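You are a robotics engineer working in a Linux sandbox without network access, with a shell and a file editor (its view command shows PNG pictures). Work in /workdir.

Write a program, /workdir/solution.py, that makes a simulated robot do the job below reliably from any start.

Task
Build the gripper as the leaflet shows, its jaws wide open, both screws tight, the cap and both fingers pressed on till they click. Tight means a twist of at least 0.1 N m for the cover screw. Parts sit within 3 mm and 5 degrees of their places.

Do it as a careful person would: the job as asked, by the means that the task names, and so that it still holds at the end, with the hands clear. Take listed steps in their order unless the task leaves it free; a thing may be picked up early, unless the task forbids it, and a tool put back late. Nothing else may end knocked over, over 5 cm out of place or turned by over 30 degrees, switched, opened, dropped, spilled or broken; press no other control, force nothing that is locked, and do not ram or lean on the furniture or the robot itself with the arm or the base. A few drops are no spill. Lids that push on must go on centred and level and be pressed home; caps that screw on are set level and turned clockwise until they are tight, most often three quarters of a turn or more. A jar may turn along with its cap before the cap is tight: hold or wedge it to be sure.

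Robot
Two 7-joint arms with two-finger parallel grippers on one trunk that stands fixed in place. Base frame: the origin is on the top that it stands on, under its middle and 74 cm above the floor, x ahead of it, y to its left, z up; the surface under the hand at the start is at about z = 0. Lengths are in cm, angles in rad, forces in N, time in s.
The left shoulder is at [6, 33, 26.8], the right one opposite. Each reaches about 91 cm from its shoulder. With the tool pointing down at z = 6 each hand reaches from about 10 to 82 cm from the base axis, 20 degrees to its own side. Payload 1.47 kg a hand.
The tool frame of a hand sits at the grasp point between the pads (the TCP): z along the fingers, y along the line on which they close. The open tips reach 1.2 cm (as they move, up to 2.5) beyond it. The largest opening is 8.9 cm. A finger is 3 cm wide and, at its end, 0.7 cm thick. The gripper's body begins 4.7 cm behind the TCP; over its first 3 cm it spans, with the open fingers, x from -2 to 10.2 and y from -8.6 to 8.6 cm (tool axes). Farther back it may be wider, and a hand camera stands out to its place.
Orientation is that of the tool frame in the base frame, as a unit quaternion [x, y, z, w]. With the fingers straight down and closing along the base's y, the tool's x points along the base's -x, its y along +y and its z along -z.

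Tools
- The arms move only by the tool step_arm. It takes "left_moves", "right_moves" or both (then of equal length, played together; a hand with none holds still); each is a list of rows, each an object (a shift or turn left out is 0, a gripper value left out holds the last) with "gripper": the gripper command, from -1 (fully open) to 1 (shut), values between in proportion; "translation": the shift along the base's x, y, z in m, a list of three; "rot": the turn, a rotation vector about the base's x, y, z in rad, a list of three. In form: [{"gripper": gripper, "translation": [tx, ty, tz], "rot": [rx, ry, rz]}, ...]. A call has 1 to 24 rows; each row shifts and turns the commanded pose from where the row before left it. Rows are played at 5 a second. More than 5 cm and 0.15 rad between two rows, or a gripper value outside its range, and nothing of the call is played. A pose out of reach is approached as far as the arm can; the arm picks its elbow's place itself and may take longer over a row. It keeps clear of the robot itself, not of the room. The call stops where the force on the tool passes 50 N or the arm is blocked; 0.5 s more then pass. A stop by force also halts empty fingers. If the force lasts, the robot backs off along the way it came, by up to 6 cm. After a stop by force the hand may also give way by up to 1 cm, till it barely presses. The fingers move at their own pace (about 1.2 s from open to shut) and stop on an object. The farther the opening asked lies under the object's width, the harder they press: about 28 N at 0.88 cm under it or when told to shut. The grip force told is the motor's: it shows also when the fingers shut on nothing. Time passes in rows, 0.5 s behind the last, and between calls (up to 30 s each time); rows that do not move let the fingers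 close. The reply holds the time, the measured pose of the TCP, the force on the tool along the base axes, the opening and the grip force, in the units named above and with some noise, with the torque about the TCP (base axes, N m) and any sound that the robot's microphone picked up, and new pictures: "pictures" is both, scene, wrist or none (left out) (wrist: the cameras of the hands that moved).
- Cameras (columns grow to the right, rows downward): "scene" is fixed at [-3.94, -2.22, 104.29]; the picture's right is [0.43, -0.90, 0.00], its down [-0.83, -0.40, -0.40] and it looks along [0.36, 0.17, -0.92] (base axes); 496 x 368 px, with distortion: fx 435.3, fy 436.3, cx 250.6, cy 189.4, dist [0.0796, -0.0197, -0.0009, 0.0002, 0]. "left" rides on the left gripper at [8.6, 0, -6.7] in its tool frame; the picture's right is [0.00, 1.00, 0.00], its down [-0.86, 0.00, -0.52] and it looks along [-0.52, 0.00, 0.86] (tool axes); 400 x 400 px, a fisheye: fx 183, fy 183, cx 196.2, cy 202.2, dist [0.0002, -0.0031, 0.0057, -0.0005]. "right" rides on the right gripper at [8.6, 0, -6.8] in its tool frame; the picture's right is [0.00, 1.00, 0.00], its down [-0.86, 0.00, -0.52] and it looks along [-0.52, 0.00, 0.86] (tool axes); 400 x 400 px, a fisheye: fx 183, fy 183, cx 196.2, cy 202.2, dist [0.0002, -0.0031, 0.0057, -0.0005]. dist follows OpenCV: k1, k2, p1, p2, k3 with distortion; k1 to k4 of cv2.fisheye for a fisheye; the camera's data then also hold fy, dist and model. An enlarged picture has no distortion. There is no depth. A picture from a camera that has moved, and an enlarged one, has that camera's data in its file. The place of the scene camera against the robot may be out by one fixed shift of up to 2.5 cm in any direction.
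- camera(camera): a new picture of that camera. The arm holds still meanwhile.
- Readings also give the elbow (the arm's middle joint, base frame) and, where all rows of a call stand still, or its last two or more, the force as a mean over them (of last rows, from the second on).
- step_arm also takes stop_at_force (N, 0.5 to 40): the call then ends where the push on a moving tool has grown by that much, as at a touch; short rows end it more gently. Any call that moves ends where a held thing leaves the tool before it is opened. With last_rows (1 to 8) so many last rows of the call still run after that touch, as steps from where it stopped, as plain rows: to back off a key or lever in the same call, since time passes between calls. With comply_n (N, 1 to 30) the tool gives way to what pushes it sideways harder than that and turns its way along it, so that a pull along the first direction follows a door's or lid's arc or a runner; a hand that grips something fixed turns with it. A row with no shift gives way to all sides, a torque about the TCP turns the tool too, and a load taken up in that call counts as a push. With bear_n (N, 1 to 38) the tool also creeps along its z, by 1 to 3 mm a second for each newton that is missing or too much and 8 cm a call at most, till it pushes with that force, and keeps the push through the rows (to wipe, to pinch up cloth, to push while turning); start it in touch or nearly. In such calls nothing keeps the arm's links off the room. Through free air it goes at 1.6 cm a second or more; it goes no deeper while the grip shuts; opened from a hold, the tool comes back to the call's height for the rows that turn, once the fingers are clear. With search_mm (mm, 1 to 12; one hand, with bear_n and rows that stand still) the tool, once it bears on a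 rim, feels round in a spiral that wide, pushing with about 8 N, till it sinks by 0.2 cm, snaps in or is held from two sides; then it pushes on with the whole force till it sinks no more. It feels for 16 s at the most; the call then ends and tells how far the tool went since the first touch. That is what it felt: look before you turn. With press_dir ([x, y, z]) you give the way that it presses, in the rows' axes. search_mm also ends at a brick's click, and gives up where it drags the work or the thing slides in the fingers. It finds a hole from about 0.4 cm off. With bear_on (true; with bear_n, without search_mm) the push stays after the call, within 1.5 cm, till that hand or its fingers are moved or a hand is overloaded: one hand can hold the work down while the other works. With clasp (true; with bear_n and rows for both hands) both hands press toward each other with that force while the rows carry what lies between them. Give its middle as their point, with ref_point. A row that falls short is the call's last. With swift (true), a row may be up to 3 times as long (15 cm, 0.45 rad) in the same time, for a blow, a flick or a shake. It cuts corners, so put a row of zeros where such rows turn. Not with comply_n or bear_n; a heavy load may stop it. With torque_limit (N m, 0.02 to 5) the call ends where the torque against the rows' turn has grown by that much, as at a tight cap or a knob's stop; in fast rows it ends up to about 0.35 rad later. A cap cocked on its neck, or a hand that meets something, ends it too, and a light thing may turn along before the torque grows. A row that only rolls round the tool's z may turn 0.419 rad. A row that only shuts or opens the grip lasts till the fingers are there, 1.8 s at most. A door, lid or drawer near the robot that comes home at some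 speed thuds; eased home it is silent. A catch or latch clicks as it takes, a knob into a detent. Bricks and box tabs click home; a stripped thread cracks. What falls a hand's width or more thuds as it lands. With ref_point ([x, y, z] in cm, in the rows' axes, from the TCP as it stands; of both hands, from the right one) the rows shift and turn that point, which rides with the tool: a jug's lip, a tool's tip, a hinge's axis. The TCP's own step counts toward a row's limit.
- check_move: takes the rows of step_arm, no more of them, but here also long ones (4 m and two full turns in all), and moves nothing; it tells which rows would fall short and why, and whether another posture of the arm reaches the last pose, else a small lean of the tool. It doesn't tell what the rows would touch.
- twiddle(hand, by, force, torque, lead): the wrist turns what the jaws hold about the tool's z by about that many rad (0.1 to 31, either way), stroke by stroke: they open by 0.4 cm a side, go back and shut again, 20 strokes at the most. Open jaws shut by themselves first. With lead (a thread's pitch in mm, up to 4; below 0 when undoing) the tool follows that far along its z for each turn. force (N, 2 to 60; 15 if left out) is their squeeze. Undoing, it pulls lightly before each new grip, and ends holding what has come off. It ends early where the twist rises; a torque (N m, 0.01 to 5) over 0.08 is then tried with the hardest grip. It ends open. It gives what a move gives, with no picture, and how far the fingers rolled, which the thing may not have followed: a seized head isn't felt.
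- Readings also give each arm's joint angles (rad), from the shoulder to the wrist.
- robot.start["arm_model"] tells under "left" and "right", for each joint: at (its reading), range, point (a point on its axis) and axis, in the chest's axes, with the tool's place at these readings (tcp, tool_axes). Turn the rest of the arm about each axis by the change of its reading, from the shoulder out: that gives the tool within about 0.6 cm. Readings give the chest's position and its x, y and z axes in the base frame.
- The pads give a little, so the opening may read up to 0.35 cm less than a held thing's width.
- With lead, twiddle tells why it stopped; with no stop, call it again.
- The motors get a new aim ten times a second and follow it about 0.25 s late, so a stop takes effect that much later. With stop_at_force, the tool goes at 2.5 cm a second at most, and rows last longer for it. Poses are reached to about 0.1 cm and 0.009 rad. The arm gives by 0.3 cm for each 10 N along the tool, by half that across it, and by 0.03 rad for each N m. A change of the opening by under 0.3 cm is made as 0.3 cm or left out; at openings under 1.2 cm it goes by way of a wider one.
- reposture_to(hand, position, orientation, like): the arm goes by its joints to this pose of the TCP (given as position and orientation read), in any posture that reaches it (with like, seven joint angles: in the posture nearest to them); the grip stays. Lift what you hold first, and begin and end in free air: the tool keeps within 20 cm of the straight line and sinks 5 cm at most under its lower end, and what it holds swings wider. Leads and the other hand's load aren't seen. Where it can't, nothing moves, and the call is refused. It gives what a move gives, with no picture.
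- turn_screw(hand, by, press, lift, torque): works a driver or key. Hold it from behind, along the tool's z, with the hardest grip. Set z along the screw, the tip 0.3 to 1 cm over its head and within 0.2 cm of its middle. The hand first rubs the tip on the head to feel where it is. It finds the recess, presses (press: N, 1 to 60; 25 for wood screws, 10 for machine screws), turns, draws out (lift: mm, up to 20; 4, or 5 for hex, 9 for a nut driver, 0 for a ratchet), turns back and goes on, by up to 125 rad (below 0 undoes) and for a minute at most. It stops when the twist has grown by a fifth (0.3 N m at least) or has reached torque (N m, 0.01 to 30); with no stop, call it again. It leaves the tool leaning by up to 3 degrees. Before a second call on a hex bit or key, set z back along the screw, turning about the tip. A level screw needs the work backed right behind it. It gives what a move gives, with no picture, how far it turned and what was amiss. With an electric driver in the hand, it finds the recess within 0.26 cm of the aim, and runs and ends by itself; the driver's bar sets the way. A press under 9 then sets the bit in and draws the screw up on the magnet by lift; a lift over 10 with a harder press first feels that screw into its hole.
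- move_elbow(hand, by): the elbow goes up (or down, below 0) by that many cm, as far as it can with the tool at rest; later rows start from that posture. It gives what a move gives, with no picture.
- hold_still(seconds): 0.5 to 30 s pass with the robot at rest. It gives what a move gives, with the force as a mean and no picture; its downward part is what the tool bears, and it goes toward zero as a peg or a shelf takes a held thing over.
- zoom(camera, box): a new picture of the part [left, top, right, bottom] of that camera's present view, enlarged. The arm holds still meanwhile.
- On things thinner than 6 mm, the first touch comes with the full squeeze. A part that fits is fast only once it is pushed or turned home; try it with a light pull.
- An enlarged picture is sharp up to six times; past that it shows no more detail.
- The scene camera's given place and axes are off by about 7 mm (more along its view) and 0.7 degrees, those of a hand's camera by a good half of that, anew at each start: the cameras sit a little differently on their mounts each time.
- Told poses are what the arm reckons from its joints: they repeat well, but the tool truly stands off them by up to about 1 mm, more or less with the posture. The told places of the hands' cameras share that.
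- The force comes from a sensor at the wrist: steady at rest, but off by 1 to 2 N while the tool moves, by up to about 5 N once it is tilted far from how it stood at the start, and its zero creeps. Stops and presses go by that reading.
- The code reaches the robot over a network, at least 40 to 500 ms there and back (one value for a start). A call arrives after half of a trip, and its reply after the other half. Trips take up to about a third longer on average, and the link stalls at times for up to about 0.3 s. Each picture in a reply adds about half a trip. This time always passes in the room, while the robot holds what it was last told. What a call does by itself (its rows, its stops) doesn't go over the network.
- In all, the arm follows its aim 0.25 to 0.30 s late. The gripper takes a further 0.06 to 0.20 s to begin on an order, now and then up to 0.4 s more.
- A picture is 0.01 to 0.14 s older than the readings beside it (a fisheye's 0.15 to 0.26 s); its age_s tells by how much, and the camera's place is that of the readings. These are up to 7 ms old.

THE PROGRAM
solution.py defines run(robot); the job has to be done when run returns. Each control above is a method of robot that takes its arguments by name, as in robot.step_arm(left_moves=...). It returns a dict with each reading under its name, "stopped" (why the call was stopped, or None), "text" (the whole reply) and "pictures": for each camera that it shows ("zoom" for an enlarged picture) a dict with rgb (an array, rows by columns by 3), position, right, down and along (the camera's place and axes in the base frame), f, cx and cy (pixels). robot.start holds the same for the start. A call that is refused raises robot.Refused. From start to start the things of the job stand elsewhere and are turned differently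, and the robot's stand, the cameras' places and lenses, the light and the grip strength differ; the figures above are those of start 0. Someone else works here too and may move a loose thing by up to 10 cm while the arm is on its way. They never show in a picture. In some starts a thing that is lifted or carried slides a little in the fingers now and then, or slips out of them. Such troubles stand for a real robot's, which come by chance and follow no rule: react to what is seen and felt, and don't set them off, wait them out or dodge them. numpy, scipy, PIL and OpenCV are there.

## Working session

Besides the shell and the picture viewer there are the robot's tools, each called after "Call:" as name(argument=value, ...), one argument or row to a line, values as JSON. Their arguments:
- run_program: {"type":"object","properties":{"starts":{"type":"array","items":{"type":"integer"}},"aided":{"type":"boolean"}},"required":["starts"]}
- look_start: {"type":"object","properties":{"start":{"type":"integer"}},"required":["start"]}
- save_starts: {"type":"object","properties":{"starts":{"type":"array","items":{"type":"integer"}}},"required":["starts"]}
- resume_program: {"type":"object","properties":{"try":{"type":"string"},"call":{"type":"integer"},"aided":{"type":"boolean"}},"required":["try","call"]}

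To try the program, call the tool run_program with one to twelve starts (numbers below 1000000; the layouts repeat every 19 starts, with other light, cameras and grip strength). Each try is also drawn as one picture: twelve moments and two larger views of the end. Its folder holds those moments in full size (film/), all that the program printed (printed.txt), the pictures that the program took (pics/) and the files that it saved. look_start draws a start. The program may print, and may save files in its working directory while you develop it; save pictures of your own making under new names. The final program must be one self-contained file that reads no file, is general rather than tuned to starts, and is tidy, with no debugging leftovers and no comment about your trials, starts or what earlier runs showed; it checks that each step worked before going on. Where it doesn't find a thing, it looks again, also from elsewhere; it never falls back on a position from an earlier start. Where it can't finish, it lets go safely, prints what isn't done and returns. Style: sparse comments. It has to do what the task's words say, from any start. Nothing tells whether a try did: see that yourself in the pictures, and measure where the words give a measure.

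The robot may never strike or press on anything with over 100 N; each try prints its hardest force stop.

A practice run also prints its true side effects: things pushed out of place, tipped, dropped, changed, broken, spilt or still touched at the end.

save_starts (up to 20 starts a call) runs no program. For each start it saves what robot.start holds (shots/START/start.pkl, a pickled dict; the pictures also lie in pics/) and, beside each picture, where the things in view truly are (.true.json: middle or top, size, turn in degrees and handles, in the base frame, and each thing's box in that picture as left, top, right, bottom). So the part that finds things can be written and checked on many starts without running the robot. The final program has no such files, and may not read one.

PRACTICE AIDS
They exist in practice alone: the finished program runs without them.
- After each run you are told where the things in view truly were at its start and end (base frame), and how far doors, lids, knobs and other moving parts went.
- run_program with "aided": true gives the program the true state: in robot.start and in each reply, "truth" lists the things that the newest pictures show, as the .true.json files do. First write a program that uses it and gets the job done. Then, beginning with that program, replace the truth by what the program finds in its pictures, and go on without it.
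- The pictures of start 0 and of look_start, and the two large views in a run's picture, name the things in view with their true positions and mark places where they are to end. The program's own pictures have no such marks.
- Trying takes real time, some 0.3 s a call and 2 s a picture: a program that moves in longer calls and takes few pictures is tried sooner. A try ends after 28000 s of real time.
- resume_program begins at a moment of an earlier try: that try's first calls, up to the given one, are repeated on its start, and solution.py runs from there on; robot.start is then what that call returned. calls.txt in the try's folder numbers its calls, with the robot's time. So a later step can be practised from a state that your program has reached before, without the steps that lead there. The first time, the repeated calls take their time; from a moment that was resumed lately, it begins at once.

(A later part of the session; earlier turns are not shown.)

```bash
cd /workdir && cat src/g_grasp.py
```

```text
# ---------------------------------------------------------------- choosing grasps

# Where each kind can be pinched: the middle, the line on which the jaws close, the width, how poor a hold it is.
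PINCHES = {
    SLIDE: [((0, 0, 2.6), X, 1.0, 0), ((0, 0, 2.6), Y, 1.0, 0), ((0, 0, 0.5), Y, 4.7, 3), ((0, 1.6, 0.5), X, 1.6, 3),
            ((4.2, -1.8, 0.49), Z, 0.98, 3)],
    PINION: [((0, 0, 2.1), Y, 1.2, 0), ((0, 0, 0.5), X, 2.84, 3)],
    COVER: [((x, 0, z), Y, 5.8, abs(x) / 4 + 0.45 - z) for x in (0, 4, -4) for z in (0.45, 0.35)],
    SCREW: [((0, 0, 1.36), Y, 1.09, 0), ((0, 0, 0.35), Y, 0.574, 1)],
    BUSH: [((0, 0, 1.22), Y, 2.4, 0), ((0, 0, 0.2), Y, 1.78, 1)],
    CAP: [((0, 0, 0.9), Y, 2.2, 0), ((0, 0, 0.2), Y, 2.2, 1)],
    FINGER: [((0, 0, 1.6), Y, 2.0, 0), ((0.5, 0, 1.6), Y, 2.0, 0.3), ((0, 0, 1.6), X, 2.0, 0.2), ((0.3, 0, 3.6), Y, 1.8, 0.5)],
    PAD: [((0.385, 0, 2.3), Y, 2.2, 0), ((0.385, 0, 1.55), Y, 2.2, 0.2), ((0.07, 0, 2.6), X, 1.405, 0.5),
          ((0.25, 0, 1.55), Z, 3.1, 3)],
    DRIVER: [((0, 0, 14.4), Y, 3.18, 0), ((0, 0, 17.4), Y, 3.18, 1)],
}
LAST_RESORTS = {
    SLIDE: [((4.2, -1.75, 0.5), Y, 1.3, 1)],
    PINION: [((0, 0, 0.5), (np.cos(a), np.sin(a), 0), 2.9, 3) for a in np.arange(1, 4) * PI / 20] + [((0, 0, 1.3), Z, 2.6, 3)],
    SCREW: [((0, 0, 0.8), Z, 1.6, 3)],
    FINGER: [((0.3, 0, 2.3), Z, 4.56, 3)],
}


def opening(width):
    return max(2.0, width + 1.1)


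def way_out(tool):
    """The steepest way up that slips a thing out from between the open jaws."""
    return unit(Z - tool[:3, 1] * tool[2, 1])


def way_clear(tool, way, balls, blocks):
    """The way from there that strays least from the given one and meets nothing."""
    ways = [unit(way - k * tool[:3, 2]) for k in (0, 0.5, 1.5, 20)]
    paths = [placed(np.array([backed(tool, w, by) for by in np.linspace(0, 6, 13)]), balls) for w in ways]
    rooms = [np.minimum(clearance(path, blocks), distances(path, COLUMNS + TRUNK) - np.linspace(0, 1, 13)) for path in paths]
    return ways[np.argmax([min(room.min() - min(room[0], 0.1), -0.05) for room in rooms])]


def backed(tool, way, by):
    return shift(*way * by) @ tool


class Grasps:
    """All ways to pinch a kind of thing, as tool poses in its frame. Those of one 'stance' differ by a shift alone.

    For 'tight' quarters the jaws open less, may brush what is near, and take slighter holds too."""

    def __init__(self, kind, tight):
        rows, pitches, heft = [], np.arange(24 if kind.period else 13) * PI / 12, max(1, kind.shape.radius / 2.5)
        pinches = PINCHES[kind] + LAST_RESORTS.get(kind, []) * tight
        for stance, ((middle, axis, width, poor), pitch, flip) in enumerate(itertools.product(pinches, pitches, (0, PI))):
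            T = pose(middle) @ swung(np.eye(4), Y, axis) @ turn(Y, pitch) @ turn(Z, flip)
            rows += [(T @ shift(off, 0, depth - tip_reach(width)), width, stance, poor + 0.4 * off ** 2 + heft * (1.15 - depth) ** 2)
                     for off in (-1.1, -0.6, 0, 0.6, 1.1) for depth in (0.3, 0.5, 0.7, 1.1) + (0.1,) * tight]
            rows += [(T @ shift(off, 0, 0.28 - tip_reach(width)), width, stance, poor + 3 * heft) for off in (-1.33, 1.33)]
        self.tight, (self.poses, self.widths, self.stances, self.costs) = tight, map(np.array, zip(*rows))
        for width in np.unique(self.widths):
            some = np.flatnonzero(self.widths == width)
            room = distances(placed(self.poses[some], hand_balls(width + 0.3)), blocks_of(kind.bulk, np.eye(4)))
            self.costs[some[room < 0.09]] = np.inf

    def opening(self, width):
        return max(1.3, width + 0.5) if self.tight else opening(width)

    def costs_at(self, poses, blocks, among, aloft=False):
        """How awkward each grasp is with the thing at each of the poses; infinite where the hand has no room."""
        costs, spare = np.full((len(poses), len(self.poses)), np.inf), -0.08 if self.tight else 0.1
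        for width in np.unique(self.widths):
            balls = np.vstack([hand_balls(self.opening(width)), jaw_balls(width)])
            balls[balls[:, 3] > 0.9, 3] += 0.5
            for row, T in zip(costs, poses):
                some = np.flatnonzero(among & (self.widths == width))
                tools = T @ self.poses[some]
                if not aloft:
                    above = (tools[:, 2, :3] @ balls[:, :3].T - balls[:, 3]).min(1) + tools[:, 2, 3]
                    good = (above > spare) & (tools[:, 2, 2] < 0.1) & (np.abs(tools[:, 2, 1]) < 0.7)
                    some, tools = some[good], tools[good]
                if len(some):
                    room = (distances if aloft else clearance)(placed(tools, balls), blocks)
                    row[some] = np.where(room > spare, 2.5 * np.maximum(0, 0.45 - room) + 20 * np.maximum(0, 0.1 - room), np.inf)
                    if not aloft:
                        row[some] += 0.7 * np.arccos(np.clip(-tools[:, 2, 2], -1, 1)) ** 2
                        row[some] += 0.4 * (4 - distances(placed(tools, PALM_BALLS), COLUMNS))
        return costs


Plan = collections.namedtuple("Plan", "cost hand index grasp width gap poses")


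class Planner:
    def __init__(self, rig, scene, tried, tight=False):
        self.rig, self.scene, self.tried, self.tight, self.cache = rig, scene, tried, tight, {}

    def grasps(self, kind):
        if kind not in self.cache:
            self.cache[kind] = Grasps(kind, self.tight)
        return self.cache[kind]

    def end(self, thing, poses, among=True):
        """The poses of a thing at one end of its way, with the costs of all grasps there."""
        grasps = self.grasps(thing.kind)
        blocks = self.scene.blocks([thing]) + COLUMNS + TRUNK
        sunk = self.scene.floor_at(carry(poses[0], thing.kind.shape.middle)) - carry(poses[0], thing.kind.shape.hull)[:, 2].min()
        lifted = shift(z=sunk * (0 < sunk < 0.3)) @ poses
        return np.array(poses), grasps.costs_at(lifted, blocks, np.isfinite(grasps.costs) & among)

    def easiest(self, hand, thing, ends, extra=0.0):
        """The best plan for this hand to hold the thing alike at all the ends, or None."""
        grasps, arm, blocks = self.grasps(thing.kind), self.rig.arms[hand], self.scene.blocks([thing])
        for plan in self.tried:
            alike = (grasps.poses[:, :3, :3] * plan.grasp[:3, :3]).sum((1, 2))
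            extra = extra + (0.15 + 0.6 * np.exp(3 * (alike - 3))) * (plan.hand == hand)
        stretches = [arm.stretch(poses[:, None] @ grasps.poses) for poses, _ in ends]
        costs = [np.where(s < 6, c + 0.3 * s, np.inf) for (_, c), s in zip(ends, stretches)]
        known = [np.full((len(c), grasps.stances.max() + 1), np.nan) for c in costs]
        for _ in range(60):
            totals = [c + np.nan_to_num(k, nan=0.5, posinf=np.inf)[:, grasps.stances] for c, k in zip(costs, known)]
            total = grasps.costs + extra + sum(t.min(0) for t in totals)
            g = total.argmin()
            if np.isinf(total[g]):
                break
            chosen, stance = [t[:, g].argmin() for t in totals], grasps.stances[g]
            unknown = [(k[i], poses[i] @ grasps.poses[g]) for k, i, (poses, _) in zip(known, chosen, ends) if np.isnan(k[i, stance])]
            gap = grasps.opening(grasps.widths[g])
            if not unknown:
                return Plan(total[g], hand, g, grasps.poses[g], grasps.widths[g], gap, [poses[i] for i, (poses, _) in zip(chosen, ends)])
            row, tool = unknown[0]
            way = way_clear(tool, way_out(tool), hand_balls(gap), blocks)
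            found = self.rig.postures(hand, [backed(tool, way, 6), tool], blocks, gap, alone=True)
            row[stance] = 0.6 * found[0][0] if found else np.inf
        return None

    def direct(self, thing, start, goals, among=True):
        """The best plan to take the thing and bring it to one of the goals in the same grasp, or None."""
        ends, best = [start, self.end(thing, goals, among & np.isfinite(start[1]).any(0))], None
        for hand in sorted(HANDS, key=lambda h: h != thing.seen_by):
            plan = self.easiest(hand, thing, ends, 0.8 * (hand != thing.seen_by))
            best = plan if plan and (best is None or plan.cost < best.cost) else best
        return best

    def staging(self, thing, start, goal):
        """A plan to lay the thing down in the open, in a way that is nearer to being fit for the goal."""
        kind, grasps, spot = thing.kind, self.grasps(thing.kind), self.scene.free_spot(thing.kind.shape.radius)
        usable = [np.isfinite(grasps.costs_at(kind.twins(kind.lying(down)), [], np.isfinite(grasps.costs))).any(0) for down in kind.downs]
        wanted, order = np.isfinite(goal[1]).any(0), []
        for _ in kind.downs:
            order += [i for i, some in enumerate(usable) if i not in order and (some & wanted).any()]
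            wanted = np.any([wanted] + [usable[i] for i in order], axis=0)
        for i in order or [0]:
            places = [shift(*spot) @ turn(Z, a * PI / 4) @ kind.lying(kind.downs[i]) for a in range(8)]
            if kind.period:
                ends = [self.end(thing, kind.twins(T), np.isfinite(goal[1]).any(0)) for T in places]
                places = [T for T, end in zip(places, ends) if any(self.easiest(h, thing, [end, goal]) for h in HANDS)] or places
            for rise in (0.08, 1.0, 2.2):
                plan = self.direct(thing, start, [shift(z=rise) @ U for T in places for U in kind.twins(T)[::1 if kind.period else 12]])
                if plan:
                    return plan, "down"
        return None

    def aside(self, thing):
        """A plan to lay the thing down in the open just as it is, or None."""
        start = self.end(thing, thing.kind.twins(thing.T))
        spot, level = self.scene.free_spot(thing.kind.shape.radius), shift(*-thing.middle[:2], -thing.lowest)
        for rise in (0.1, 1.0, 2.2):
            plan = self.direct(thing, start, [shift(*spot + rise * Z) @ turn(Z, a * PI / 2) @ level @ T for a in range(4) for T in start[0]])
            if plan:
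                return plan
        return None

    def beside(self, thing, held, width, goal):
        """The thing's turns about itself, and for each the costs of the grasps next to a hand that holds it so."""
        rolls = np.array(thing.kind.twins(np.eye(4))[::1 if thing.kind.period else 6])
        blocks = hand_blocks(held, width) + hand_blocks(held, opening(width))
        grasps = self.grasps(thing.kind)
        alike = np.abs((rolls[:, None] @ grasps.poses)[..., :3, 1] @ held[:3, 1])   # across, the jaws meet the handle's flats
        return rolls, 2 * grasps.costs_at(rolls, blocks, np.isfinite(goal[1]).any(0), aloft=True) + 2 * alike * (thing.kind is DRIVER)

    def receive(self, hand, thing, rolls, costs, goal):
        """The plan for this hand to take the thing over and bring it to the goal, and the turn it refers to; or None."""
        plan = self.easiest(hand, thing, [goal], costs.min(0))
        return plan and (plan, rolls[costs[:, plan.index].argmin()])

    def relay(self, thing, start, goal):
        """Plans for one hand to take the thing and for the other to take it over, or None."""
        grasps, best = self.grasps(thing.kind), None
        first = grasps.costs + start[1].min(0)
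        pairs = [(g, *self.beside(thing, grasps.poses[g], grasps.widths[g], goal)) for g in np.argsort(first)[:150] if np.isfinite(first[g])]
        totals = np.array([first[g] + (costs.min(0) + grasps.costs + goal[1].min(0)).min() for g, _, costs in pairs])
        for i, hand in itertools.product(np.argsort(totals)[:10], HANDS):
            if np.isfinite(totals[i]) and (best is None or totals[i] < best[0] - 1.2):
                g, rolls, costs = pairs[i]
                plan = self.easiest(hand, thing, [start], np.where(np.arange(len(first)) == g, 0.8 * (hand != thing.seen_by), np.inf))
                passed = plan and self.receive(other(hand), thing, rolls, costs, goal)
                if passed and (best is None or plan.cost + passed[0].cost < best[0]):
                    best = plan.cost + passed[0].cost, plan, passed
        return best and best[1:]

    def meeting(self, giver, held, taken, gap):
        """A pose in the air for a thing, at which both grasps can be had, or None."""
        rig, blocks, taker = self.rig, self.scene.blocks(), other(giver)
        places = rig.random.uniform((26, -14, 14), (min(42, self.scene.one(LEAFLET).T[0, 3] - 14), 14, 31), (2000, 3))
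        poses = np.array([pose(p, R) for p, R in zip(places, Rotation.random(len(places), 1).as_matrix())])
        poses = poses @ pose(-(held + taken)[:3, 3] / 2)
        ease = -0.02 * places[:, 2] - 0.04 * np.maximum(0, 14 - norm((places - self.scene.one(BODY).middle)[:, :2], axis=1))
        for hand, grasp in ((giver, held), (taker, taken)):
            tools, arm = poses @ grasp, rig.arms[hand]
            ease += (tools[:, :3, 2] * unit(unit(places - arm.points[0]) - 0.7 * Z)).sum(1) - arm.stretch(tools)
            ease -= 10 * (clearance(placed(tools, np.vstack([PALM_BALLS, (0, 0, 0, 7)])), blocks) < 3.9)
        found = []
        for T in poses[np.argsort(-ease)[:30]]:
            first = rig.postures(giver, [T @ held, T @ held @ shift(z=-7)], blocks, margin=2, alone=True)
            second = first and rig.postures(taker, [T @ taken @ shift(z=-7), T @ taken], blocks, gap, 2, alone=True)
            if second:
                a, b = rig.arms[giver].balls(first[0][1])[0], rig.arms[taker].balls(second[0][1])[0]
                if (norm(a[:, None, :3] - b[:, :3], axis=-1) - a[:, None, 3] - b[:, 3]).min() > 10:
                    found.append((first[0][0] + second[0][0], T))
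            if len(found) > 4:
                break
        return min(found, key=lambda f: f[0])[1] if found else None
```

```bash
cd /workdir && cat src/h_handle.py
```

```text
# ---------------------------------------------------------------- taking and putting down

HELD = (0.3, 0.1, 0.3, 0.03, 0.15, 0.03)       # how far a thing may stray in the jaws, along the tool's axes
SEEN = (0.15, 0.15, 0.04, 0.005, 0.005, 0.03)  # how far a thing just measured may seem to have moved
PADS = shift(z=1.5)


class Hold:
    """A thing in a hand; 'T' is its pose in the tool frame."""

    def __init__(self, thing, T, width):
        self.thing, self.T, self.width = thing, T, width

    def model(self, tool, leeway=HELD, slip=np.eye(4)):
        """The thing as a model that turns about the pads."""
        return Model([(self.thing.kind.held, inv(PADS) @ self.T)], tool @ PADS @ slip, leeway, tool)


class Hands:
    def __init__(self, rig, scene):
        self.rig, self.scene, self.holds, self.tried = rig, scene, {}, []
        self.planner, self.rescuer = Planner(rig, scene, self.tried), Planner(rig, scene, self.tried, tight=True)

    def where(self, hand):
        return self.rig.tool(hand) @ self.holds[hand].T

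    def tool_for(self, hand, T):
        return T @ inv(self.holds[hand].T)

    def gripping(self, hand):
        """Whether the hand still holds its thing; one that is gone is noted as lost."""
        hold = self.holds[hand]
        if self.rig.gap(hand) > hold.width / 2:
            return True
        self.scene.lost.append(carry(self.where(hand), hold.thing.kind.shape.middle))
        self.forget(hand)
        self.rig.jaws(hand, WIDEST)
        return False

    def check(self, hand):
        if hand in self.holds and not self.gripping(hand):
            raise Failed("a thing left the jaws")

    def forget(self, hand):
        self.rig.load[hand] = NO_LOAD
        return self.holds.pop(hand).thing

    def move(self, hand, goal, step=4.0, **options):
        """A straight move that must not be cut short, unless by a touch that was asked for."""
        stopped = self.rig.line(hand, goal, step, **options)
        self.check(hand)
        if stopped and not ("stop_at_force" in options and stopped != "fell short"):
            raise Failed(stopped)
        return stopped

    def go(self, hand, poses, blocks):
        arrived = self.rig.reach(hand, poses, blocks)
        self.check(hand)
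        if not arrived:
            raise Failed("no clear way")

    def close_on(self, hand, thing, T, width):
        rig, shape = self.rig, thing.kind.shape
        rig.jaws(hand, 0)
        rig.rest(hand)
        trace("closed", hand, thing.kind.name, "gap", rig.gap(hand), "width", width, rig.force(hand))
        if not min(width - 0.42, 0.8 * width) < rig.gap(hand) < width + 0.25:
            rig.jaws(hand, max(opening(width), rig.gap(hand) + 0.8))
            return False
        self.holds[hand] = Hold(thing, inv(rig.tool(hand)) @ T, width)
        points = shape.points[::max(1, len(shape.points) // 50)]
        rig.load[hand] = np.c_[carry(self.holds[hand].T, points), np.full(len(points), 0.1)]
        return True

    def pick(self, thing, plan):
        rig, scene, hand, shape = self.rig, self.scene, plan.hand, thing.kind.shape
        thing.T, thing.seen_by = plan.poses[0], None
        tool, blocks = thing.T @ plan.grasp, scene.blocks([thing])
        way = way_clear(tool, way_out(tool), hand_balls(plan.gap), blocks)
        self.tried.append(plan)
        trace("pick", hand, thing.kind.name, "cost", plan.cost, "grasp", show(plan.grasp), "tool", show(tool))
        scene.park(other(hand))
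        rig.jaws(hand, plan.gap)
        self.go(hand, [backed(tool, way, 6), tool], scene.blocks())
        model = Model(shape, thing.T, SEEN)
        views = fit([rig.snap(hand, thing.middle, min(shape.radius + 1.5, 9))], [model], 0.3, scene.screens([thing]), 0.01)
        trace("last look", show6(gap_between(thing.T, model.T)), model.share, model.length)
        sketch(views, [model], "last")
        if model.share < min(0.5, 0.7 * thing.share) and model.length > 2:
            raise Failed(f"the {thing.kind.name} has moved")
        tool = model.T @ plan.grasp
        self.move(hand, backed(tool, way, 2.2), 1.0)
        self.move(hand, tool, 0.2, stop_at_force=5)
        trace("down", show6(gap_between(tool, rig.tool(hand))), rig.force(hand))
        if norm((rig.tool(hand) - tool)[:3, 3]) > 0.3 or not self.close_on(hand, thing, model.T, plan.width):
            self.move(hand, backed(tool, way, 6), 1.0)
            raise Failed(f"no grip on the {thing.kind.name}")
        scene.things.remove(thing)
        way = way_clear(tool, Z, np.vstack([hand_balls(plan.width), rig.load[hand]]), blocks)
        self.move(hand, backed(tool, way, 0.6), 0.3)
        self.move(hand, backed(tool, way, 6), 1.5)

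    def let_go(self, hand, rise=5.0):
        """Opens the jaws and draws them up; the thing is loose again."""
        width, T = self.holds[hand].width, self.where(hand)
        thing = self.forget(hand)
        thing.T, tool = T, self.rig.aim[hand]
        self.scene.things.append(thing)
        self.rig.jaws(hand, opening(width))
        self.move(hand, backed(tool, way_out(tool), 1.0), 0.35)
        self.move(hand, backed(tool, way_out(tool), rise), 1.5)
        return thing

    def find_held(self, hand, views, leeway):
        """The model of the held thing, which may have slid, that fits the pictures best."""
        hold, tool, before, found = self.holds[hand], self.rig.tool(hand), self.where(hand), []
        shape = hold.thing.kind.held
        pitches = sorted(np.linspace(-0.2, 0.2, 3 + 4 * (shape.radius > 8)), key=abs)
        for x, z, pitch in itertools.product((0, -0.5, 0.5), (0, 0.5, -0.5, 1.0), pitches):
            model = hold.model(tool, leeway, shift(x, 0, z) @ turn(Y, pitch))
            fit(views, [model], 0.35 + leeway[1] / 2, self.scene.screens(), 0.01)
            slid = norm(carry(model.first, shape.middle) - carry(before, shape.middle))
            found.append((model.gain - 0.08 * slid * model.length, model))
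            if model.share > 0.66 + 0.08 * slid:
                break
        best = max(found, key=lambda f: f[0])[1]
        trace("held", len(views), show6(gap_between(hold.T, inv(tool) @ best.first)), best.share, best.length, len(found))
        sketch(views, [best], "held")
        return best

    def measure_held(self, hand):
        """Corrects the pose of the held part from the hand's own camera, which cannot tell the screwdriver's pitch."""
        hold = self.holds[hand]
        shape = hold.thing.kind.shape
        if hold.thing.kind is not DRIVER:
            model = self.find_held(hand, [self.rig.snap(hand, carry(self.where(hand), shape.middle), min(shape.radius + 1.2, 9))], HELD)
            hold.T = inv(self.rig.tool(hand)) @ model.first if model.share > 0.5 else hold.T

    def put(self, hand, goal):
        """Sets the held thing down at the goal."""
        tool = self.tool_for(hand, goal)
        self.go(hand, [backed(tool, Z, 6), tool], self.scene.blocks())
        self.measure_held(hand)
        tool = self.tool_for(hand, goal)
        self.move(hand, backed(tool, Z, 1.5), 1.0)
        self.move(hand, tool, 0.12, stop_at_force=5)
        return self.let_go(hand)

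    def hand_over(self, giver, plan, roll):
        """Passes the held thing to the other hand, which takes it as planned. Tells whether the arms could meet."""
        rig, scene, taker, thing = self.rig, self.scene, plan.hand, self.holds[giver].thing
        taken = roll @ plan.grasp
        T = self.planner.meeting(giver, inv(self.holds[giver].T), taken, opening(plan.width))
        if T is None:
            return False
        tool = self.tool_for(giver, T)
        scene.park(taker)
        self.go(giver, [tool, tool @ shift(z=-7)], scene.blocks())
        self.measure_held(giver)
        rig.jaws(taker, WIDEST)
        shape, held, giving = thing.kind.held, self.where(giver), hand_blocks(rig.tool(giver), rig.gap(giver))
        middle, half = carry(held, shape.middle) - 3 * (thing.kind is DRIVER) * held[:3, 2], min(shape.radius + 2.5, 11)
        edgewise = [middle + side * axis for side in SIDES for axis in rig.tool(giver)[:3, (0, 2)].T]
        views = scene.look(taker, middle, half, [(16 + half, 1.0, 0.6, 1.4, 0.2)], avoid=giving, apart=edgewise)
        if views:
            model = self.find_held(giver, views, (0.5, 0.15, 0.5, 0.02, 0.15, 0.02))
            held = model.first if model.share > 0.5 else held
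        tool = held @ taken
        self.go(taker, [tool @ shift(z=-8), tool], scene.blocks() + giving)
        if thing.kind is not DRIVER:
            self.move(taker, tool @ shift(z=-5), 1.0)
            views.append(rig.snap(taker, middle, half))
            model = Model(shape, held, (0.3, 0.3, 0.3, 0.05, 0.05, 0.05))
            for slack in (0.5, 0.15):
                fit(views, [model], slack, wobble=0.05)
            trace("handover", show6(gap_between(held, model.T)), model.share, model.length)
            sketch(views, [model], "handover")
            held = model.T if model.share > 0.5 else held
        self.check(giver)
        tool = held @ taken
        rig.jaws(taker, opening(plan.width))
        self.move(taker, tool @ shift(z=-4), 1.0)
        self.move(taker, tool, 0.2, stop_at_force=4)
        if norm((rig.tool(taker) - tool)[:3, 3]) > 0.3 or not self.close_on(taker, thing, held @ roll, plan.width):
            self.move(taker, tool @ shift(z=-8), 1.0)
            raise Failed(f"the other hand got no grip on the {thing.kind.name}")
        rig.jaws(giver, opening(self.holds[giver].width) + 0.5)
        self.forget(giver)
        self.move(giver, rig.aim[giver] @ shift(z=-7), 1.0)
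        self.check(taker)
        scene.park(giver)
        return True

    def take(self, thing, goals, among=True):
        """Gets the thing into a hand that can bring it to one of the goals; gives that hand and that goal."""
        planner, scene = self.planner, self.scene
        for _ in range(2):
            start = planner.end(thing, thing.kind.twins(thing.T))
            plan, passed = planner.direct(thing, start, goals, among), None
            if plan is None:
                goal = planner.end(thing, goals, among)
                ways = [lambda: planner.staging(thing, start, goal), lambda: planner.relay(thing, start, goal)]
                first, second = ways[::-1] if thing.kind is DRIVER or len(self.tried) % 4 == 3 else ways
                plan, passed = first() or second() or (None, None)
            if plan is None:
                self.make_room(thing)
                raise Failed(f"no way to take the {thing.kind.name} as it lay")
            if plan.hand == thing.seen_by:
                break
            if not scene.inspect(plan.hand, thing):
                scene.lose(thing)
                raise Failed(f"the {thing.kind.name} has moved")
        if thing.kind is DRIVER and scene.driver_rest is None:
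            scene.driver_rest = thing.T
        self.pick(thing, plan)
        if passed == "down":
            self.put(plan.hand, plan.poses[1])
            raise Failed(f"the {thing.kind.name} had to be laid down first")
        if passed:
            if not self.hand_over(plan.hand, *passed):
                raise Failed("the hands cannot meet")
            plan = passed[0]
        return plan.hand, plan.poses[-1]

    def make_room(self, thing):
        """Measures what lies next to the thing; once that is done, moves the thing or else a neighbour into the open."""
        scene = self.scene
        apart = {t: norm(t.middle - thing.middle) - t.kind.shape.radius - thing.kind.shape.radius for t in scene.strays()}
        near = sorted((t for t in apart if t is not thing and apart[t] < 5), key=apart.get)
        for neighbour in near:
            if not neighbour.seen_by:
                return scene.inspect(scene.nearer_hand(neighbour.middle), neighbour) or scene.things.remove(neighbour)
        for loose in [thing, *near]:
            if plan := self.rescuer.aside(loose):
                self.pick(loose, plan)
                return self.put(plan.hand, plan.poses[1])
        thing.seen_by, thing.sure = None, thing.sure / 2
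        return None

    def empty(self):
        """Lifts a hand that is still among the things, and lays down whatever the hands hold."""
        for hand in HANDS:
            tool, balls = self.rig.tool(hand), np.vstack([hand_balls(self.rig.gap(hand)), self.rig.load[hand]])
            if clearance(placed(tool[None], balls), self.scene.blocks())[0] < 0.5:
                self.rig.line(hand, backed(tool, Z, 5), 0.6)
        for hand in list(self.holds):
            self.rig.rest(hand, 8)
            if self.gripping(hand):
                self.lay_down(hand)

    def abandon(self):
        """Lowers what could not be laid in a chosen place until it touches, and lets go."""
        for hand in list(self.holds):
            tool = self.rig.aim[hand]
            self.rig.line(hand, backed(tool, Z, -tool[2, 3]), 0.4, stop_at_force=4)
            self.let_go(hand)

    def lay_down(self, hand):
        """Lays the held thing in the open, or a tool in its place; through the other hand if need be."""
        scene, planner, hold = self.scene, self.planner, self.holds[hand]
        kind = hold.thing.kind
        scene.park(other(hand))
        if kind is DRIVER:
            goals = kind.twins(scene.driver_rest)
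        else:
            spot = shift(*scene.free_spot(kind.shape.radius))
            goals = [spot @ turn(Z, k * PI / 4) @ T for down in kind.downs for T in kind.twins(kind.lying(down)) for k in range(8)]
        if self.put_any(hand, goals, (0.08, 0.3, 0.7)):
            return
        end = planner.end(hold.thing, goals[::1 + len(goals) // 50])
        passed = planner.receive(other(hand), hold.thing, *planner.beside(hold.thing, inv(hold.T), hold.width, end), end)
        if passed and self.hand_over(hand, *passed):
            hand = other(hand)
        if not self.put_any(hand, goals, (0.08, 0.3, 0.7, 1.5, 3)):
            raise Failed(f"no place to lay the {kind.name} down")

    def put_any(self, hand, goals, rises):
        """Sets the held thing down at one of the goals, from as low as the hand has room for. Tells whether it could."""
        blocks, balls = self.scene.blocks(), hand_balls(opening(self.holds[hand].width))
        for rise in rises:
            tools = shift(z=rise) @ np.array(goals) @ inv(self.holds[hand].T)
            ease = np.where(clearance(placed(tools, balls), blocks) > 0.05, tools[:, 2, 2] + self.rig.arms[hand].stretch(tools), np.inf)
            for i in np.argsort(ease)[:12]:
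                if np.isfinite(ease[i]) and self.rig.postures(hand, [backed(tools[i], Z, 6), tools[i]], blocks):
                    return self.put(hand, shift(z=rise) @ goals[i])
        return None
```

```bash
cd /workdir && cat src/i_job.py src/y_debug.py xi.py
```

```text
# ---------------------------------------------------------------- the job

# A step: the part, what it goes on, its places there, how high above them it starts to go in, and the push for that.
Step = collections.namedtuple("Step", "kind host seats entry force")
HALF_TURNS = (np.eye(4), turn(Z, PI))
STEPS = [
    Step(SLIDE, BODY, [R @ shift(-POST, 0, FLOOR) for R in HALF_TURNS], 1.1, 4),
    Step(PINION, BODY, [shift(z=FLOOR)], 3.9, 4),
    Step(COVER, BODY, [shift(z=RIM)], 2.3, 6),
    Step(SCREW, BODY, [R @ shift(HOLE, 0, 6.18) for R in HALF_TURNS], 0.62, 3),
    Step(BUSH, BODY, [shift(z=6.08)], 1.45, 6),
    Step(CAP, BODY, [shift(z=7.77)], 1.03, 15),
    Step(FINGER, SLIDE, [shift(z=1.98)], 1.42, 8),
    Step(PAD, FINGER, [shift(1.03, 0, 2.41)], 2.15, 5),
]
CLICKING, SEATED = (CAP, FINGER), (0.3, 0.3, 0.3, 0.1, 0.1, 0.1)
SCREW_HOME, PITCH_RADIUS = 5.61, 1.25
STROKE, TIGHT = 1.5 * PI, 0.17   # a turn of the screwdriver, and the twist in N m at which it ends


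class Gauge:
    """The cameras' watch over a held thing and the built part that it goes on."""

    def __init__(self, hands, hand, host):
        self.rig, self.scene, self.hands, self.hand, self.host = hands.rig, hands.scene, hands, hand, host
        self.drifts = {hand: np.zeros(3)}

    def bring_observer(self, point, leans, apart_from, avoid):
        if self.scene.take_view(other(self.hand), point, 0.45, 23, leans, apart_from, avoid=avoid):
            self.drifts[other(self.hand)] = np.zeros(3)

    def fit(self, point, half, models, slack):
        """Fits the models and the assembly in new pictures."""
        views = [self.rig.snap(h, point, half) for h in self.drifts]
        for view, drift in zip(views, self.drifts.values()):
            view.drift = drift
        views = self.scene.register(views, models, slack, (0.01, 0.25)[:len(views)])
        self.drifts = {h: view.drift for h, view in zip(self.drifts, views)}
        return views

    def compare(self, point, half, slack):
        """Corrects the poses of the held thing and of its host."""
        hold, tool, screens = self.hands.holds[self.hand], self.rig.tool(self.hand), self.scene.screens()
        held = hold.model(tool)
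        views = self.fit(point, half, [held], slack)
        self.hands.check(self.hand)
        if len(views) > 1 and (held.least < 0.62 or slack > 0.35):
            hold.T = inv(tool) @ held.first
            ray = unit(hold.T[:3, 3] - self.rig.eye(self.hand)[:3, 3])
            pivot = 0.9 * (hold.thing.kind is DRIVER) / hold.T[2, 3]
            tries = [hold.model(tool, HELD, turn(Y, d * ray[0] * pivot) @ shift(*d * ray * (1 - pivot * hold.T[2, 3], 1, 1)))
                     for d in (0, -0.35, 0.35, -0.7, 0.7, -1.1, 1.1)]
            for model in tries:
                fit(views, [model], 0.2, screens, 0.001)
            trace("  along", np.array([m.gain for m in tries]))
            held = max(tries, key=lambda m: m.gain + 0.02 * m.length * (m is tries[0]))
        trace("compare", show6(gap_between(hold.T, inv(tool) @ held.first)), held.share, held.least, held.length)
        if held.share < 0.45:
            raise Failed(f"the {hold.thing.kind.name} has shifted in the jaws")
        hold.T = inv(tool) @ held.first
        if self.host.kind in (SLIDE, FINGER):
            self.scene.measure_jaw(views, self.host, slack, held.placed())
        return views


class Job:
    def __init__(self, robot):
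        self.rig = Rig(robot)
        self.scene = Scene(self.rig)
        self.hands, self.driver_out, self.checked = Hands(self.rig, self.scene), False, False

    def open_seats(self, step):
        """The places of this step that are still empty, as (host, seat)."""
        built = self.scene.built()
        taken = [t.middle for t in built if t.kind is step.kind]
        return [(host, seat) for host in built if host.kind is step.host for seat in step.seats
                if all(norm(carry(host.T @ seat, step.kind.shape.middle) - p) > 2 for p in taken)]

    def loose(self, kind):
        """The built parts of this kind that are still to be pressed or screwed home."""
        return [t for t in self.scene.built() if t.kind is kind and kind in (SCREW, *CLICKING) and not t.fast]

    def shortfalls(self):
        """How far each slide stands in from wide open."""
        return [POST - abs(t.seat[0, 3]) for t in self.scene.built() if t.kind is SLIDE]

    # ---- putting parts in

    def build_in(self, step):
        kind, thing, seats = step.kind, self.scene.seek(step.kind), self.open_seats(step)
        if any(self.has_fallen_in(thing, *place) for place in seats):
            return
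        mesh = turn(Z, np.mean(self.shortfalls()) / PITCH_RADIUS if kind is PINION else 0)
        hand, goal = self.hands.take(thing, [T for host, seat in seats for T in kind.twins(host.T @ seat @ mesh)])
        host = min(seats, key=lambda s: norm(carry(s[0].T @ s[1], kind.shape.middle) - carry(goal, kind.shape.middle)))[0]
        gauge, seat = Gauge(self.hands, hand, host), inv(host.T) @ goal
        self.insert(gauge, step, seat)
        clicked = "snap" in self.rig.heard
        self.hands.let_go(hand)
        part = Model(kind.shape, host.T @ seat, SEATED)
        gauge.fit(thing.middle, max(4.5, kind.shape.radius + 1.5), [part], 0.4)
        if not self.accept(thing, part, host.seat @ seat):
            raise Failed(f"the {kind.name} does not sit in its place")
        thing.fast = clicked
        self.scene.park(other(hand))

    def has_fallen_in(self, thing, host, seat):
        scene, shape = self.scene, thing.kind.shape
        if norm(thing.middle - carry(host.T @ seat, shape.middle)) > 0.8:
            return False
        part = Model(shape, thing.T, SEATED)
        scene.register(scene.look(thing.seen_by, thing.middle, 8, [(22, 0.7, 0.4)] * 2, scene.things), [part])
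        return self.accept(thing, part, host.seat @ seat)

    def insert(self, gauge, step, seat):
        rig, hands, hand, host, kind = self.rig, self.hands, gauge.hand, gauge.host, step.kind

        def tool_at(height, twist=0.0):
            goal = host.T @ shift(z=height) @ seat @ turn(Z, twist)
            return hands.tool_for(hand, goal if kind.period else kind.twin(goal, hands.where(hand)))

        def mouth():
            return carry(host.T, np.r_[seat[:2, 3], step.seats[0][2, 3] + step.entry])

        def left():
            return (rig.tool(hand) - tool_at(0))[2, 3]

        near, enough = max(3.0, kind.shape.radius + 1.5), min(0.4, step.entry - 0.35)
        first = hands.tool_for(hand, host.T @ seat)
        hands.go(hand, [backed(first, Z, step.entry + 4), first], self.scene.blocks())
        hands.measure_held(hand)
        views = gauge.compare((mouth() + self.scene.one(BODY).T[:3, 3] + 6 * Z) / 2, 9, 0.5)
        hands.move(hand, tool_at(step.entry + 1.5), 0.8)
        gauge.bring_observer(mouth() + 0.7 * Z, (1.1, 0.95, 0.8), [views[0].camera[:3, 3]],
                             hand_blocks(tool_at(0), rig.gap(hand) + 1) + hand_blocks(tool_at(6), rig.gap(hand)))
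        gauge.compare(mouth(), max(near, 6.5), 0.5)
        for twist in (0, 0.09, -0.09, 0.2) if kind is PINION else (0, 0, 0):
            hands.move(hand, tool_at(step.entry + 0.35, twist), 0.2)
            gauge.compare(mouth(), near, 0.3)
            hands.move(hand, tool_at(step.entry + 0.12, twist), 0.1)
            rig.heard = ""
            hands.move(hand, tool_at(-0.6 * (kind is CAP), twist), 0.1, stop_at_force=step.force)
            trace("  descent", "left", left(), show6(gap_between(rig.tool(hand), tool_at(0))), rig.force(hand))
            if enough < left() and (kind is not PINION or left() > 1.3):
                rig.feel_in(hand, max(8, step.force))
                hands.check(hand)
                trace("  felt", "left", left(), show6(gap_between(rig.tool(hand), tool_at(0))), rig.force(hand))
            if left() < enough or "snap" in rig.heard:
                return
            sketch([rig.snap(h, mouth(), near) for h in HANDS], [Model(kind.shape, hands.where(hand), FREE), self.scene.assembly()], "stuck")
            hands.move(hand, backed(rig.aim[hand], Z, step.entry + 0.8 - left()), 0.3)
            rig.rest(hand)
        raise Failed(f"the {kind.name} does not go in")

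    def accept(self, thing, part, wanted):
        """Notes the thing as built in, if its model sits where it is wanted on the body."""
        scene, kind, thing.T = self.scene, thing.kind, part.T
        found = kind.twin(inv(scene.one(BODY).T) @ part.T, wanted)
        off = gap_between(wanted @ pose(kind.shape.middle), found @ pose(kind.shape.middle))
        trace("verify", kind.name, show6(off), part.share, part.least, "body", show(scene.one(BODY).T))
        if part.share < 0.5 or norm(off[:2]) > 0.25 or abs(off[2]) > 0.3 or norm(off[3:5 if kind is PINION else 6]) > 0.08:
            return False
        thing.seat = swung(found @ pose(kind.shape.middle), Z, wanted[:3, 2]) @ pose(-kind.shape.middle)
        scene.move_body(scene.one(BODY).T)
        return True

    def measure_height(self, views, thing, guesses, screens=()):
        """Corrects how high a built part sits, and gives that height."""
        body = self.scene.one(BODY).T
        tries = [Model(thing.kind.shape, body @ shift(z=z - thing.seat[2, 3]) @ thing.seat, (0.02, 0.02, 0.2, 0.01, 0.01, 0.01)) for z in guesses]
        for model in tries:
            fit(views, [model], 0.1, self.scene.screens([thing]) + list(screens), 0.001)
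        thing.T = max(tries, key=lambda m: m.share).T
        thing.seat = inv(body) @ thing.T
        trace("height", show(thing.seat), np.array([m.share for m in tries]))
        return thing.seat[2, 3]

    # ---- pressing

    def stand_over(self, point, yaws, drop):
        """Brings a hand, shut, 4 cm above the point, with room to sink by 'drop'; gives that hand and its pose there."""
        rig, scene = self.rig, self.scene
        ranked = []
        for hand, yaw in itertools.product(HANDS, yaws):
            tool = shift(*point + (4 + tip_reach(0)) * Z) @ tool_down(yaw)
            found = rig.postures(hand, [tool, backed(tool, Z, -drop)], scene.blocks(), 0, alone=True)
            ranked += [(cost + 0.1 * norm(point - rig.arms[hand].foot), hand, tool) for cost, _ in found[:1]]
        if not ranked:
            raise Failed("no hand reaches the gripper")
        _, hand, tool = min(ranked, key=lambda r: r[0])
        scene.park(other(hand))
        rig.jaws(hand, 0)
        self.hands.go(hand, [tool, backed(tool, Z, -drop)], scene.blocks())
        return hand, tool

    def press_home(self, thing):
        """Presses on a part with the shut jaws until it clicks."""
        rig, scene, hands, step = self.rig, self.scene, self.hands, next(s for s in STEPS if s.kind is thing.kind)
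        home = step.seats[0][2, 3] + FLOOR * (step.host is SLIDE)
        top = np.array([0.1 * (thing.kind is FINGER), 0, thing.kind.shape.high[2]])
        hand, tool = self.stand_over(carry(thing.T, top), heading(thing.T[:3, 0]) + np.arange(4) * PI / 2, 5)
        Gauge(hands, hand, thing).fit(thing.middle, 8, [], 0.5)
        tool[:3, 3], rig.heard = carry(thing.T, top) + tip_reach(0) * Z, ""
        hands.move(hand, backed(tool, Z, 0.6), 0.8)
        for force in (28, 38):
            if "snap" not in rig.heard:
                rig.line(hand, backed(tool, Z, -0.085 * force), 0.13, stop_at_force=force)
                trace("  press", force, (rig.tool(hand) - tool)[:3, 3], rig.force(hand), rig.heard)
        hands.move(hand, backed(tool, Z, 5), 1.0)
        if "snap" not in rig.heard:
            rig.jaws(hand, WIDEST)
            views = scene.look(hand, thing.middle, 5, [(18, 1.0, 0.8, 0.6)] * 2, scene.built())
            if not views or self.measure_height(scene.register(views), thing, home + np.arange(4) * 0.1) > home + 0.06:
                raise Failed(f"the {thing.kind.name} does not click home")
        thing.fast, thing.seat[2, 3] = True, home

    def spread_jaws(self):
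        """Pushes the finger of the slide that stands in farther out to its stop."""
        scene, hands = self.scene, self.hands
        pad = min((t for t in scene.built() if t.kind is PAD), key=lambda t: abs(t.seat[0, 3]))
        out = unit((pad.middle - scene.one(BODY).middle) * (1, 1, 0))
        hand, tool = self.stand_over(pad.middle + 1.55 * Z - 1.9 * out, heading(out) + PI / 2 * np.array(SIDES), 6)
        tool = backed(tool, Z, -5.5)
        hands.move(hand, tool, 0.4, stop_at_force=4)
        hands.move(hand, backed(tool, out, 1.0 + max(self.shortfalls())), 0.08, stop_at_force=5)
        hands.move(hand, tool, 0.3)
        hands.move(hand, backed(tool, Z, 7), 1.0)

    def check_jaws(self):
        self.scene.review()
        for _ in range(2):
            trace("jaws", self.shortfalls())
            if max(self.shortfalls()) > 0.13:
                self.spread_jaws()
                self.scene.review()
        if max(self.shortfalls()) > 0.2:
            raise Failed("the jaws are not wide open")
        self.checked = True

    # ---- the screws

    def tighten(self):
        hands, driver, poses = self.hands, self.scene.seek(DRIVER), self.hands.planner.grasps(DRIVER).poses
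        behind = (poses[:, 2, 2] < -0.999) & (np.abs(poses[:, 0, 3]) < 0.1) & (poses[:, 2, 3] > 18)
        self.driver_out = True
        hand, _ = hands.take(driver, DRIVER.twins(self.loose(SCREW)[0].T @ shift(z=2.2))[::3], behind)
        for screw in self.loose(SCREW):
            self.drive(Gauge(hands, hand, screw))

    def return_driver(self):
        """Sees that the screwdriver lies where it was found, and lays it there if it does not."""
        driver, rest = self.scene.seek(DRIVER), self.scene.driver_rest
        astray = norm((driver.middle - carry(rest, DRIVER.shape.middle))[:2]) > 3.5 or angle_between(driver.T[:3, 2], rest[:3, 2]) > 0.35
        if astray:
            self.hands.lay_down(self.hands.take(driver, DRIVER.twins(shift(z=0.08) @ rest)[::2])[0])
        self.driver_out = astray

    def drive(self, gauge):
        rig, scene, hands, hand, screw = self.rig, self.scene, self.hands, gauge.hand, gauge.host
        hold = hands.holds[hand]

        def head():
            return carry(screw.T, SCREW.shape.high * Z)

        def tool_at(height, yaw):
            return pose(head() + height * Z, swung(tool_down(yaw) @ hold.T, Z, Z)[:3, :3]) @ inv(hold.T)

        def roll(start, end):
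            for yaw in np.linspace(start, end, 3)[1:]:
                hands.move(hand, tool_at(1.0, yaw), 1.5)

        yaw = min(np.arange(24) * PI / 12,
                  key=lambda a: min([c + abs(q[6]) for c, q in rig.postures(hand, [tool_at(1, a)], scene.blocks())] + [99]))
        hands.go(hand, [tool_at(5, yaw), tool_at(0, yaw)], scene.blocks())
        first = yaw + rig.arms[hand].roll_sense * rig.joints(hand)[6] + STROKE / 2
        last = first - STROKE
        for at in np.linspace(yaw, last, 3)[1:]:
            hands.move(hand, tool_at(5, at), 1.5)
        gauge.compare(head() + 3 * Z, 10, 0.7)
        hands.move(hand, tool_at(3, last), 0.8)
        gauge.bring_observer(head() + 0.2 * Z, (1.2, 1.05, 0.9), [head() + side * rig.tool(hand)[:3, 1] + 0.5 * Z for side in SIDES],
                             blocks_of([rod(12, 22, 60), rod(8, 18, 22)], shift(*head())))
        gauge.compare(head() + 4 * Z, 10, 0.6)
        hands.move(hand, tool_at(1.0, last), 0.5)
        stalled = False
        for _ in range(12):
            views = gauge.compare(head() + 2 * Z, 5, 0.5)
            height = self.measure_height(views, screw, SCREW_HOME + np.arange(4) * 0.14, [(DRIVER.shape, hands.where(hand))])
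            if stalled and height < SCREW_HOME + 0.18:
                screw.fast = True
                hands.move(hand, backed(rig.aim[hand], Z, 3), 1.0)
                return scene.park(other(hand))
            if angle_between(hold.T[:3, 2], -Z) > 0.2:
                raise Failed("the screwdriver sits askew in the jaws")
            # The camera's error turns with the hand: two sights of the screw give its true axis.
            seen = complex(*head()[:2])
            roll(last, first)
            gauge.compare(head() + 2 * Z, 5, 0.4)
            axis = (complex(*head()[:2]) - np.exp(1j * STROKE) * seen) / (1 - np.exp(1j * STROKE))
            hands.move(hand, tool_at(0.2, first), 0.15)
            hands.move(hand, tool_at(-1.2, first), 0.08, stop_at_force=2)
            trace("driver in tool", show(hold.T), "depth", (head() - hands.where(hand)[:3, 3]), "axis", np.array([axis.real, axis.imag]) - head()[:2], "q7", rig.joints(hand)[6])
            point = np.array([axis.real, axis.imag, head()[2]])
            stalled = (any(rig.twist(hand, point, STROKE / 3, 8, 0.07) for _ in range(3))
                       and any(rig.twist(hand, point, 0.2, 12, TIGHT) for _ in range(2)))
            hands.move(hand, backed(rig.aim[hand], Z, 1.2), 0.4)
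            rig.rest(hand)
            roll(last + wrap(heading(-rig.tool(hand)[:3, 0]) - last - STROKE / 2) + STROKE / 2, last)
        raise Failed("a screw does not get tight")

    # ---- the whole

    def next_task(self):
        """What is to be done next, as its description and its doing; or None."""
        if self.scene.body_astray:
            return "looking the assembly over", self.scene.find_body_again
        for step in STEPS:
            loose = self.loose(step.kind)
            if loose and step.kind in CLICKING:
                return f"pressing a {step.kind.name} home", lambda: self.press_home(loose[0])
            if self.open_seats(step):
                return f"putting a {step.kind.name} in", lambda: self.build_in(step)
            if loose:
                return "tightening the screws", self.tighten
            if self.driver_out and step.kind is SCREW:
                return "putting the screwdriver back", self.return_driver
        if not self.checked:
            return "checking the jaws", self.check_jaws
        return None

    def work(self):
        tries = collections.Counter()
        while task := self.next_task():
            progress = task[0], len(self.scene.built()), sum(t.fast for t in self.scene.built())
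            tries[progress] += 1
            if tries[progress] > 12:
                raise Failed(f"{task[0]} does not succeed")
            if tries[progress] == 1 and not self.scene.body_astray:
                self.hands.tried.clear()
                self.rig.barred.clear()
            try:
                self.hands.empty()
                checkpoint(self, task[0].split()[2 if " a " in task[0] else 0])
                task[1]()
            except Failed as why:
                trace("RETRY", why)
                print(f"While {task[0]}: {why}.")
                self.scene.body_astray |= tries[progress] % 4 == 0

    def undone(self):
        if not self.scene.surveyed:
            return ["everything"]
        missing = {step.kind.name: step.kind.count - sum(t.kind is step.kind for t in self.scene.built()) for step in STEPS}
        return ([f"{count} x {name} not built in" for name, count in missing.items() if count]
                + [f"a {t.kind.name} not made fast" for step in STEPS for t in self.loose(step.kind)]
                + [text for text, applies in (("screwdriver not seen back in its place", self.driver_out),
                                              ("jaws not seen to be wide open", not self.checked)) if applies])

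    def withdraw(self):
        """Lets go of what is held and takes both hands away."""
        for action in (self.hands.empty, self.hands.empty, self.hands.abandon, lambda: self.scene.park("left"), lambda: self.scene.park("right")):
            try:
                action()
            except Failed as why:
                print("While withdrawing:", why)


def run(robot):
    job = Job(robot)
    try:
        job.scene.survey()
        job.work()
    except Failed as why:
        print("Stopped:", why)
    job.withdraw()
    print("Not done: " + "; ".join(job.undone()) if job.undone() else "The gripper is built.")


# DEBUG-BEGIN
import os as _os, pickle as _pickle, time as _time
_COUNT = [0, 0, 0.0]
np.set_printoptions(precision=2, suppress=True, linewidth=200)
def trace(*a):
    with open("trace.txt", "a") as f:
        print("c%d v%d t%.0f cpu%.0f" % (_COUNT[1], _COUNT[0], _COUNT[2], _time.process_time()), *[("%.2f" % x if isinstance(x, float) else x) for x in a], file=f)
def called(name, arguments, reply):
    _COUNT[1] += 1; _COUNT[2] = reply.get("time", _COUNT[2])
    with open("replies.txt", "a") as f:
        print("== c%d" % _COUNT[1], name, {k: (v if "moves" not in k else "%d x %s" % (len(v), v[0])) for k, v in arguments.items()}, file=f)
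        print(reply["text"] if name != "zoom" else "", file=f)
    extra = {k: v for k, v in reply.items() if not k.startswith(("left", "right", "chest", "text", "time", "pictures", "stopped (")) and v is not None and name != "zoom"}
    if extra: trace("  reply", name, str({k: v for k, v in extra.items() if not k.startswith("stopped in")}).replace("the force on the tool changed by as much as was asked; the commanded pose now lies on the row's line, as far along as the tool got", "touch"))
def keep(view, rig, hand):
    _COUNT[0] += 1
    view.number = _COUNT[0]
    _os.makedirs("views", exist_ok=True)
    cv2.imwrite("views/%03d.jpg" % _COUNT[0], view.rgb[..., ::-1], [cv2.IMWRITE_JPEG_QUALITY, 97])
    _pickle.dump(dict(f=view.f, centre=view.centre, told=view.told, mount=view.mount.copy(), tools=[(rig.tool(h), rig.gap(h)) for h in HANDS], hand=hand), open("views/%03d.pkl" % _COUNT[0], "wb"))
def show(T): return np.r_[T[:3,3],np.degrees(heading(T[:3,0])),np.degrees(angle_between(T[:3,2],Z))].round(2)
def show6(d): return (d * (1, 1, 1, 57.3, 57.3, 57.3)).round(2)
def _kinds(): return {k.name: k for k in globals().values() if isinstance(k, Kind)}
def sketch(views, models, name):
    names = {id(s): n for n, k in _kinds().items() for s in (k.shape, k.held)}
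    with open("fits.pkl", "ab") as f:
        _pickle.dump(dict(name=name, views=[(v.number, v.drift) for v in views], models=[[(names[id(s)], T) for s, T in m.placed()] for m in models]), f)
def checkpoint(job, name):
    name = "%s_%d" % (name.replace(" ", "_"), _COUNT[1])
    trace("checkpoint", name)
    sc, rig = job.scene, job.rig
    start = dict(rig.robot.start)
    _pickle.dump(dict(count=list(_COUNT), start=start, mount=rig.mount, parked=rig.parked, aim=rig.aim, hints=sc.hints, astray=sc.body_astray, rest=sc.driver_rest, lost=sc.lost, duds=sc.duds, state={k: v for k, v in rig.state.items() if k != "pictures"},
                      things=[(t.kind.name, {k: v for k, v in vars(t).items() if k not in ("kind", "host")}) for t in sc.things],
                      extra={k: v for k, v in vars(job).items() if k not in ("rig", "scene", "hands")}), open("check_%s.pkl" % name.replace(" ", "_"), "wb"))
class _Resumed:
    def __init__(self, robot, start): self._robot, self.start = robot, start
    def __getattr__(self, name): return getattr(self._robot, name)
def restore(robot, path):
    d = _pickle.load(open(path, "rb"))
    job = Job(_Resumed(robot, d["start"]))
    rig, sc = job.rig, job.scene
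    rig.state.update(d["state"])
    _COUNT[:] = d["count"]
    for h in HANDS: rig.mount[h][:] = d["mount"][h]
    rig.aim, sc.hints, sc.duds = d["aim"], d["hints"], d["duds"]
    rig.parked = d.get("parked", {h: np.array([s * 0.9, -0.45, 0, 1.6, 0, 1.1, 0]) for h, s in zip(HANDS, (1, -1))})
    for n, v in d["things"]:
        t = Thing(_kinds()[n], None); vars(t).update(v); sc.things.append(t)
    vars(job).update(d["extra"]); sc.body_astray = d.get("astray", False)
    sc.driver_rest = d["rest"] if "rest" in d else sc.one(DRIVER).T
    sc.lost = [p[1] if len(p) == 2 else p for p in d.get("lost", [])]; sc.surveyed = True
    return job
# DEBUG-END

_dropped, _rnd = set(), np.random.default_rng()
def _drop(job, hand, tool):
    rig, hands = job.rig, job.hands
    hands.go(hand, [shift(*_rnd.uniform((-2.5, -2.5, 0), (2.5, 2.5, 3))) @ tool], job.scene.blocks())
    trace("INJECT", hands.holds[hand].thing.kind.name, show(hands.where(hand)))
    rig.jaws(hand, hands.holds[hand].width + 1); rig.rest(hand); rig.jaws(hand, 0); hands.check(hand)
_insert, _drive = Job.insert, Job.drive
def _ins(self, gauge, step, seat):
    if step.kind not in _dropped:
        _dropped.add(step.kind)
        _drop(self, gauge.hand, backed(self.hands.tool_for(gauge.hand, gauge.host.T @ seat), Z, step.entry + 5))
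    return _insert(self, gauge, step, seat)
Job.insert = _ins
def _drv(self, gauge):
    if DRIVER not in _dropped:
        _dropped.add(DRIVER)
        hold = self.hands.holds[gauge.hand]
        for yaw in _rnd.permutation(12) * PI / 6:
            tool = pose(carry(gauge.host.T, (0, 0, 5)), swung(tool_down(yaw) @ hold.T, Z, Z)[:3, :3]) @ inv(hold.T)
            if self.rig.postures(gauge.hand, [tool], self.scene.blocks()):
                _drop(self, gauge.hand, tool)
    return _drive(self, gauge)
Job.drive = _drv
```

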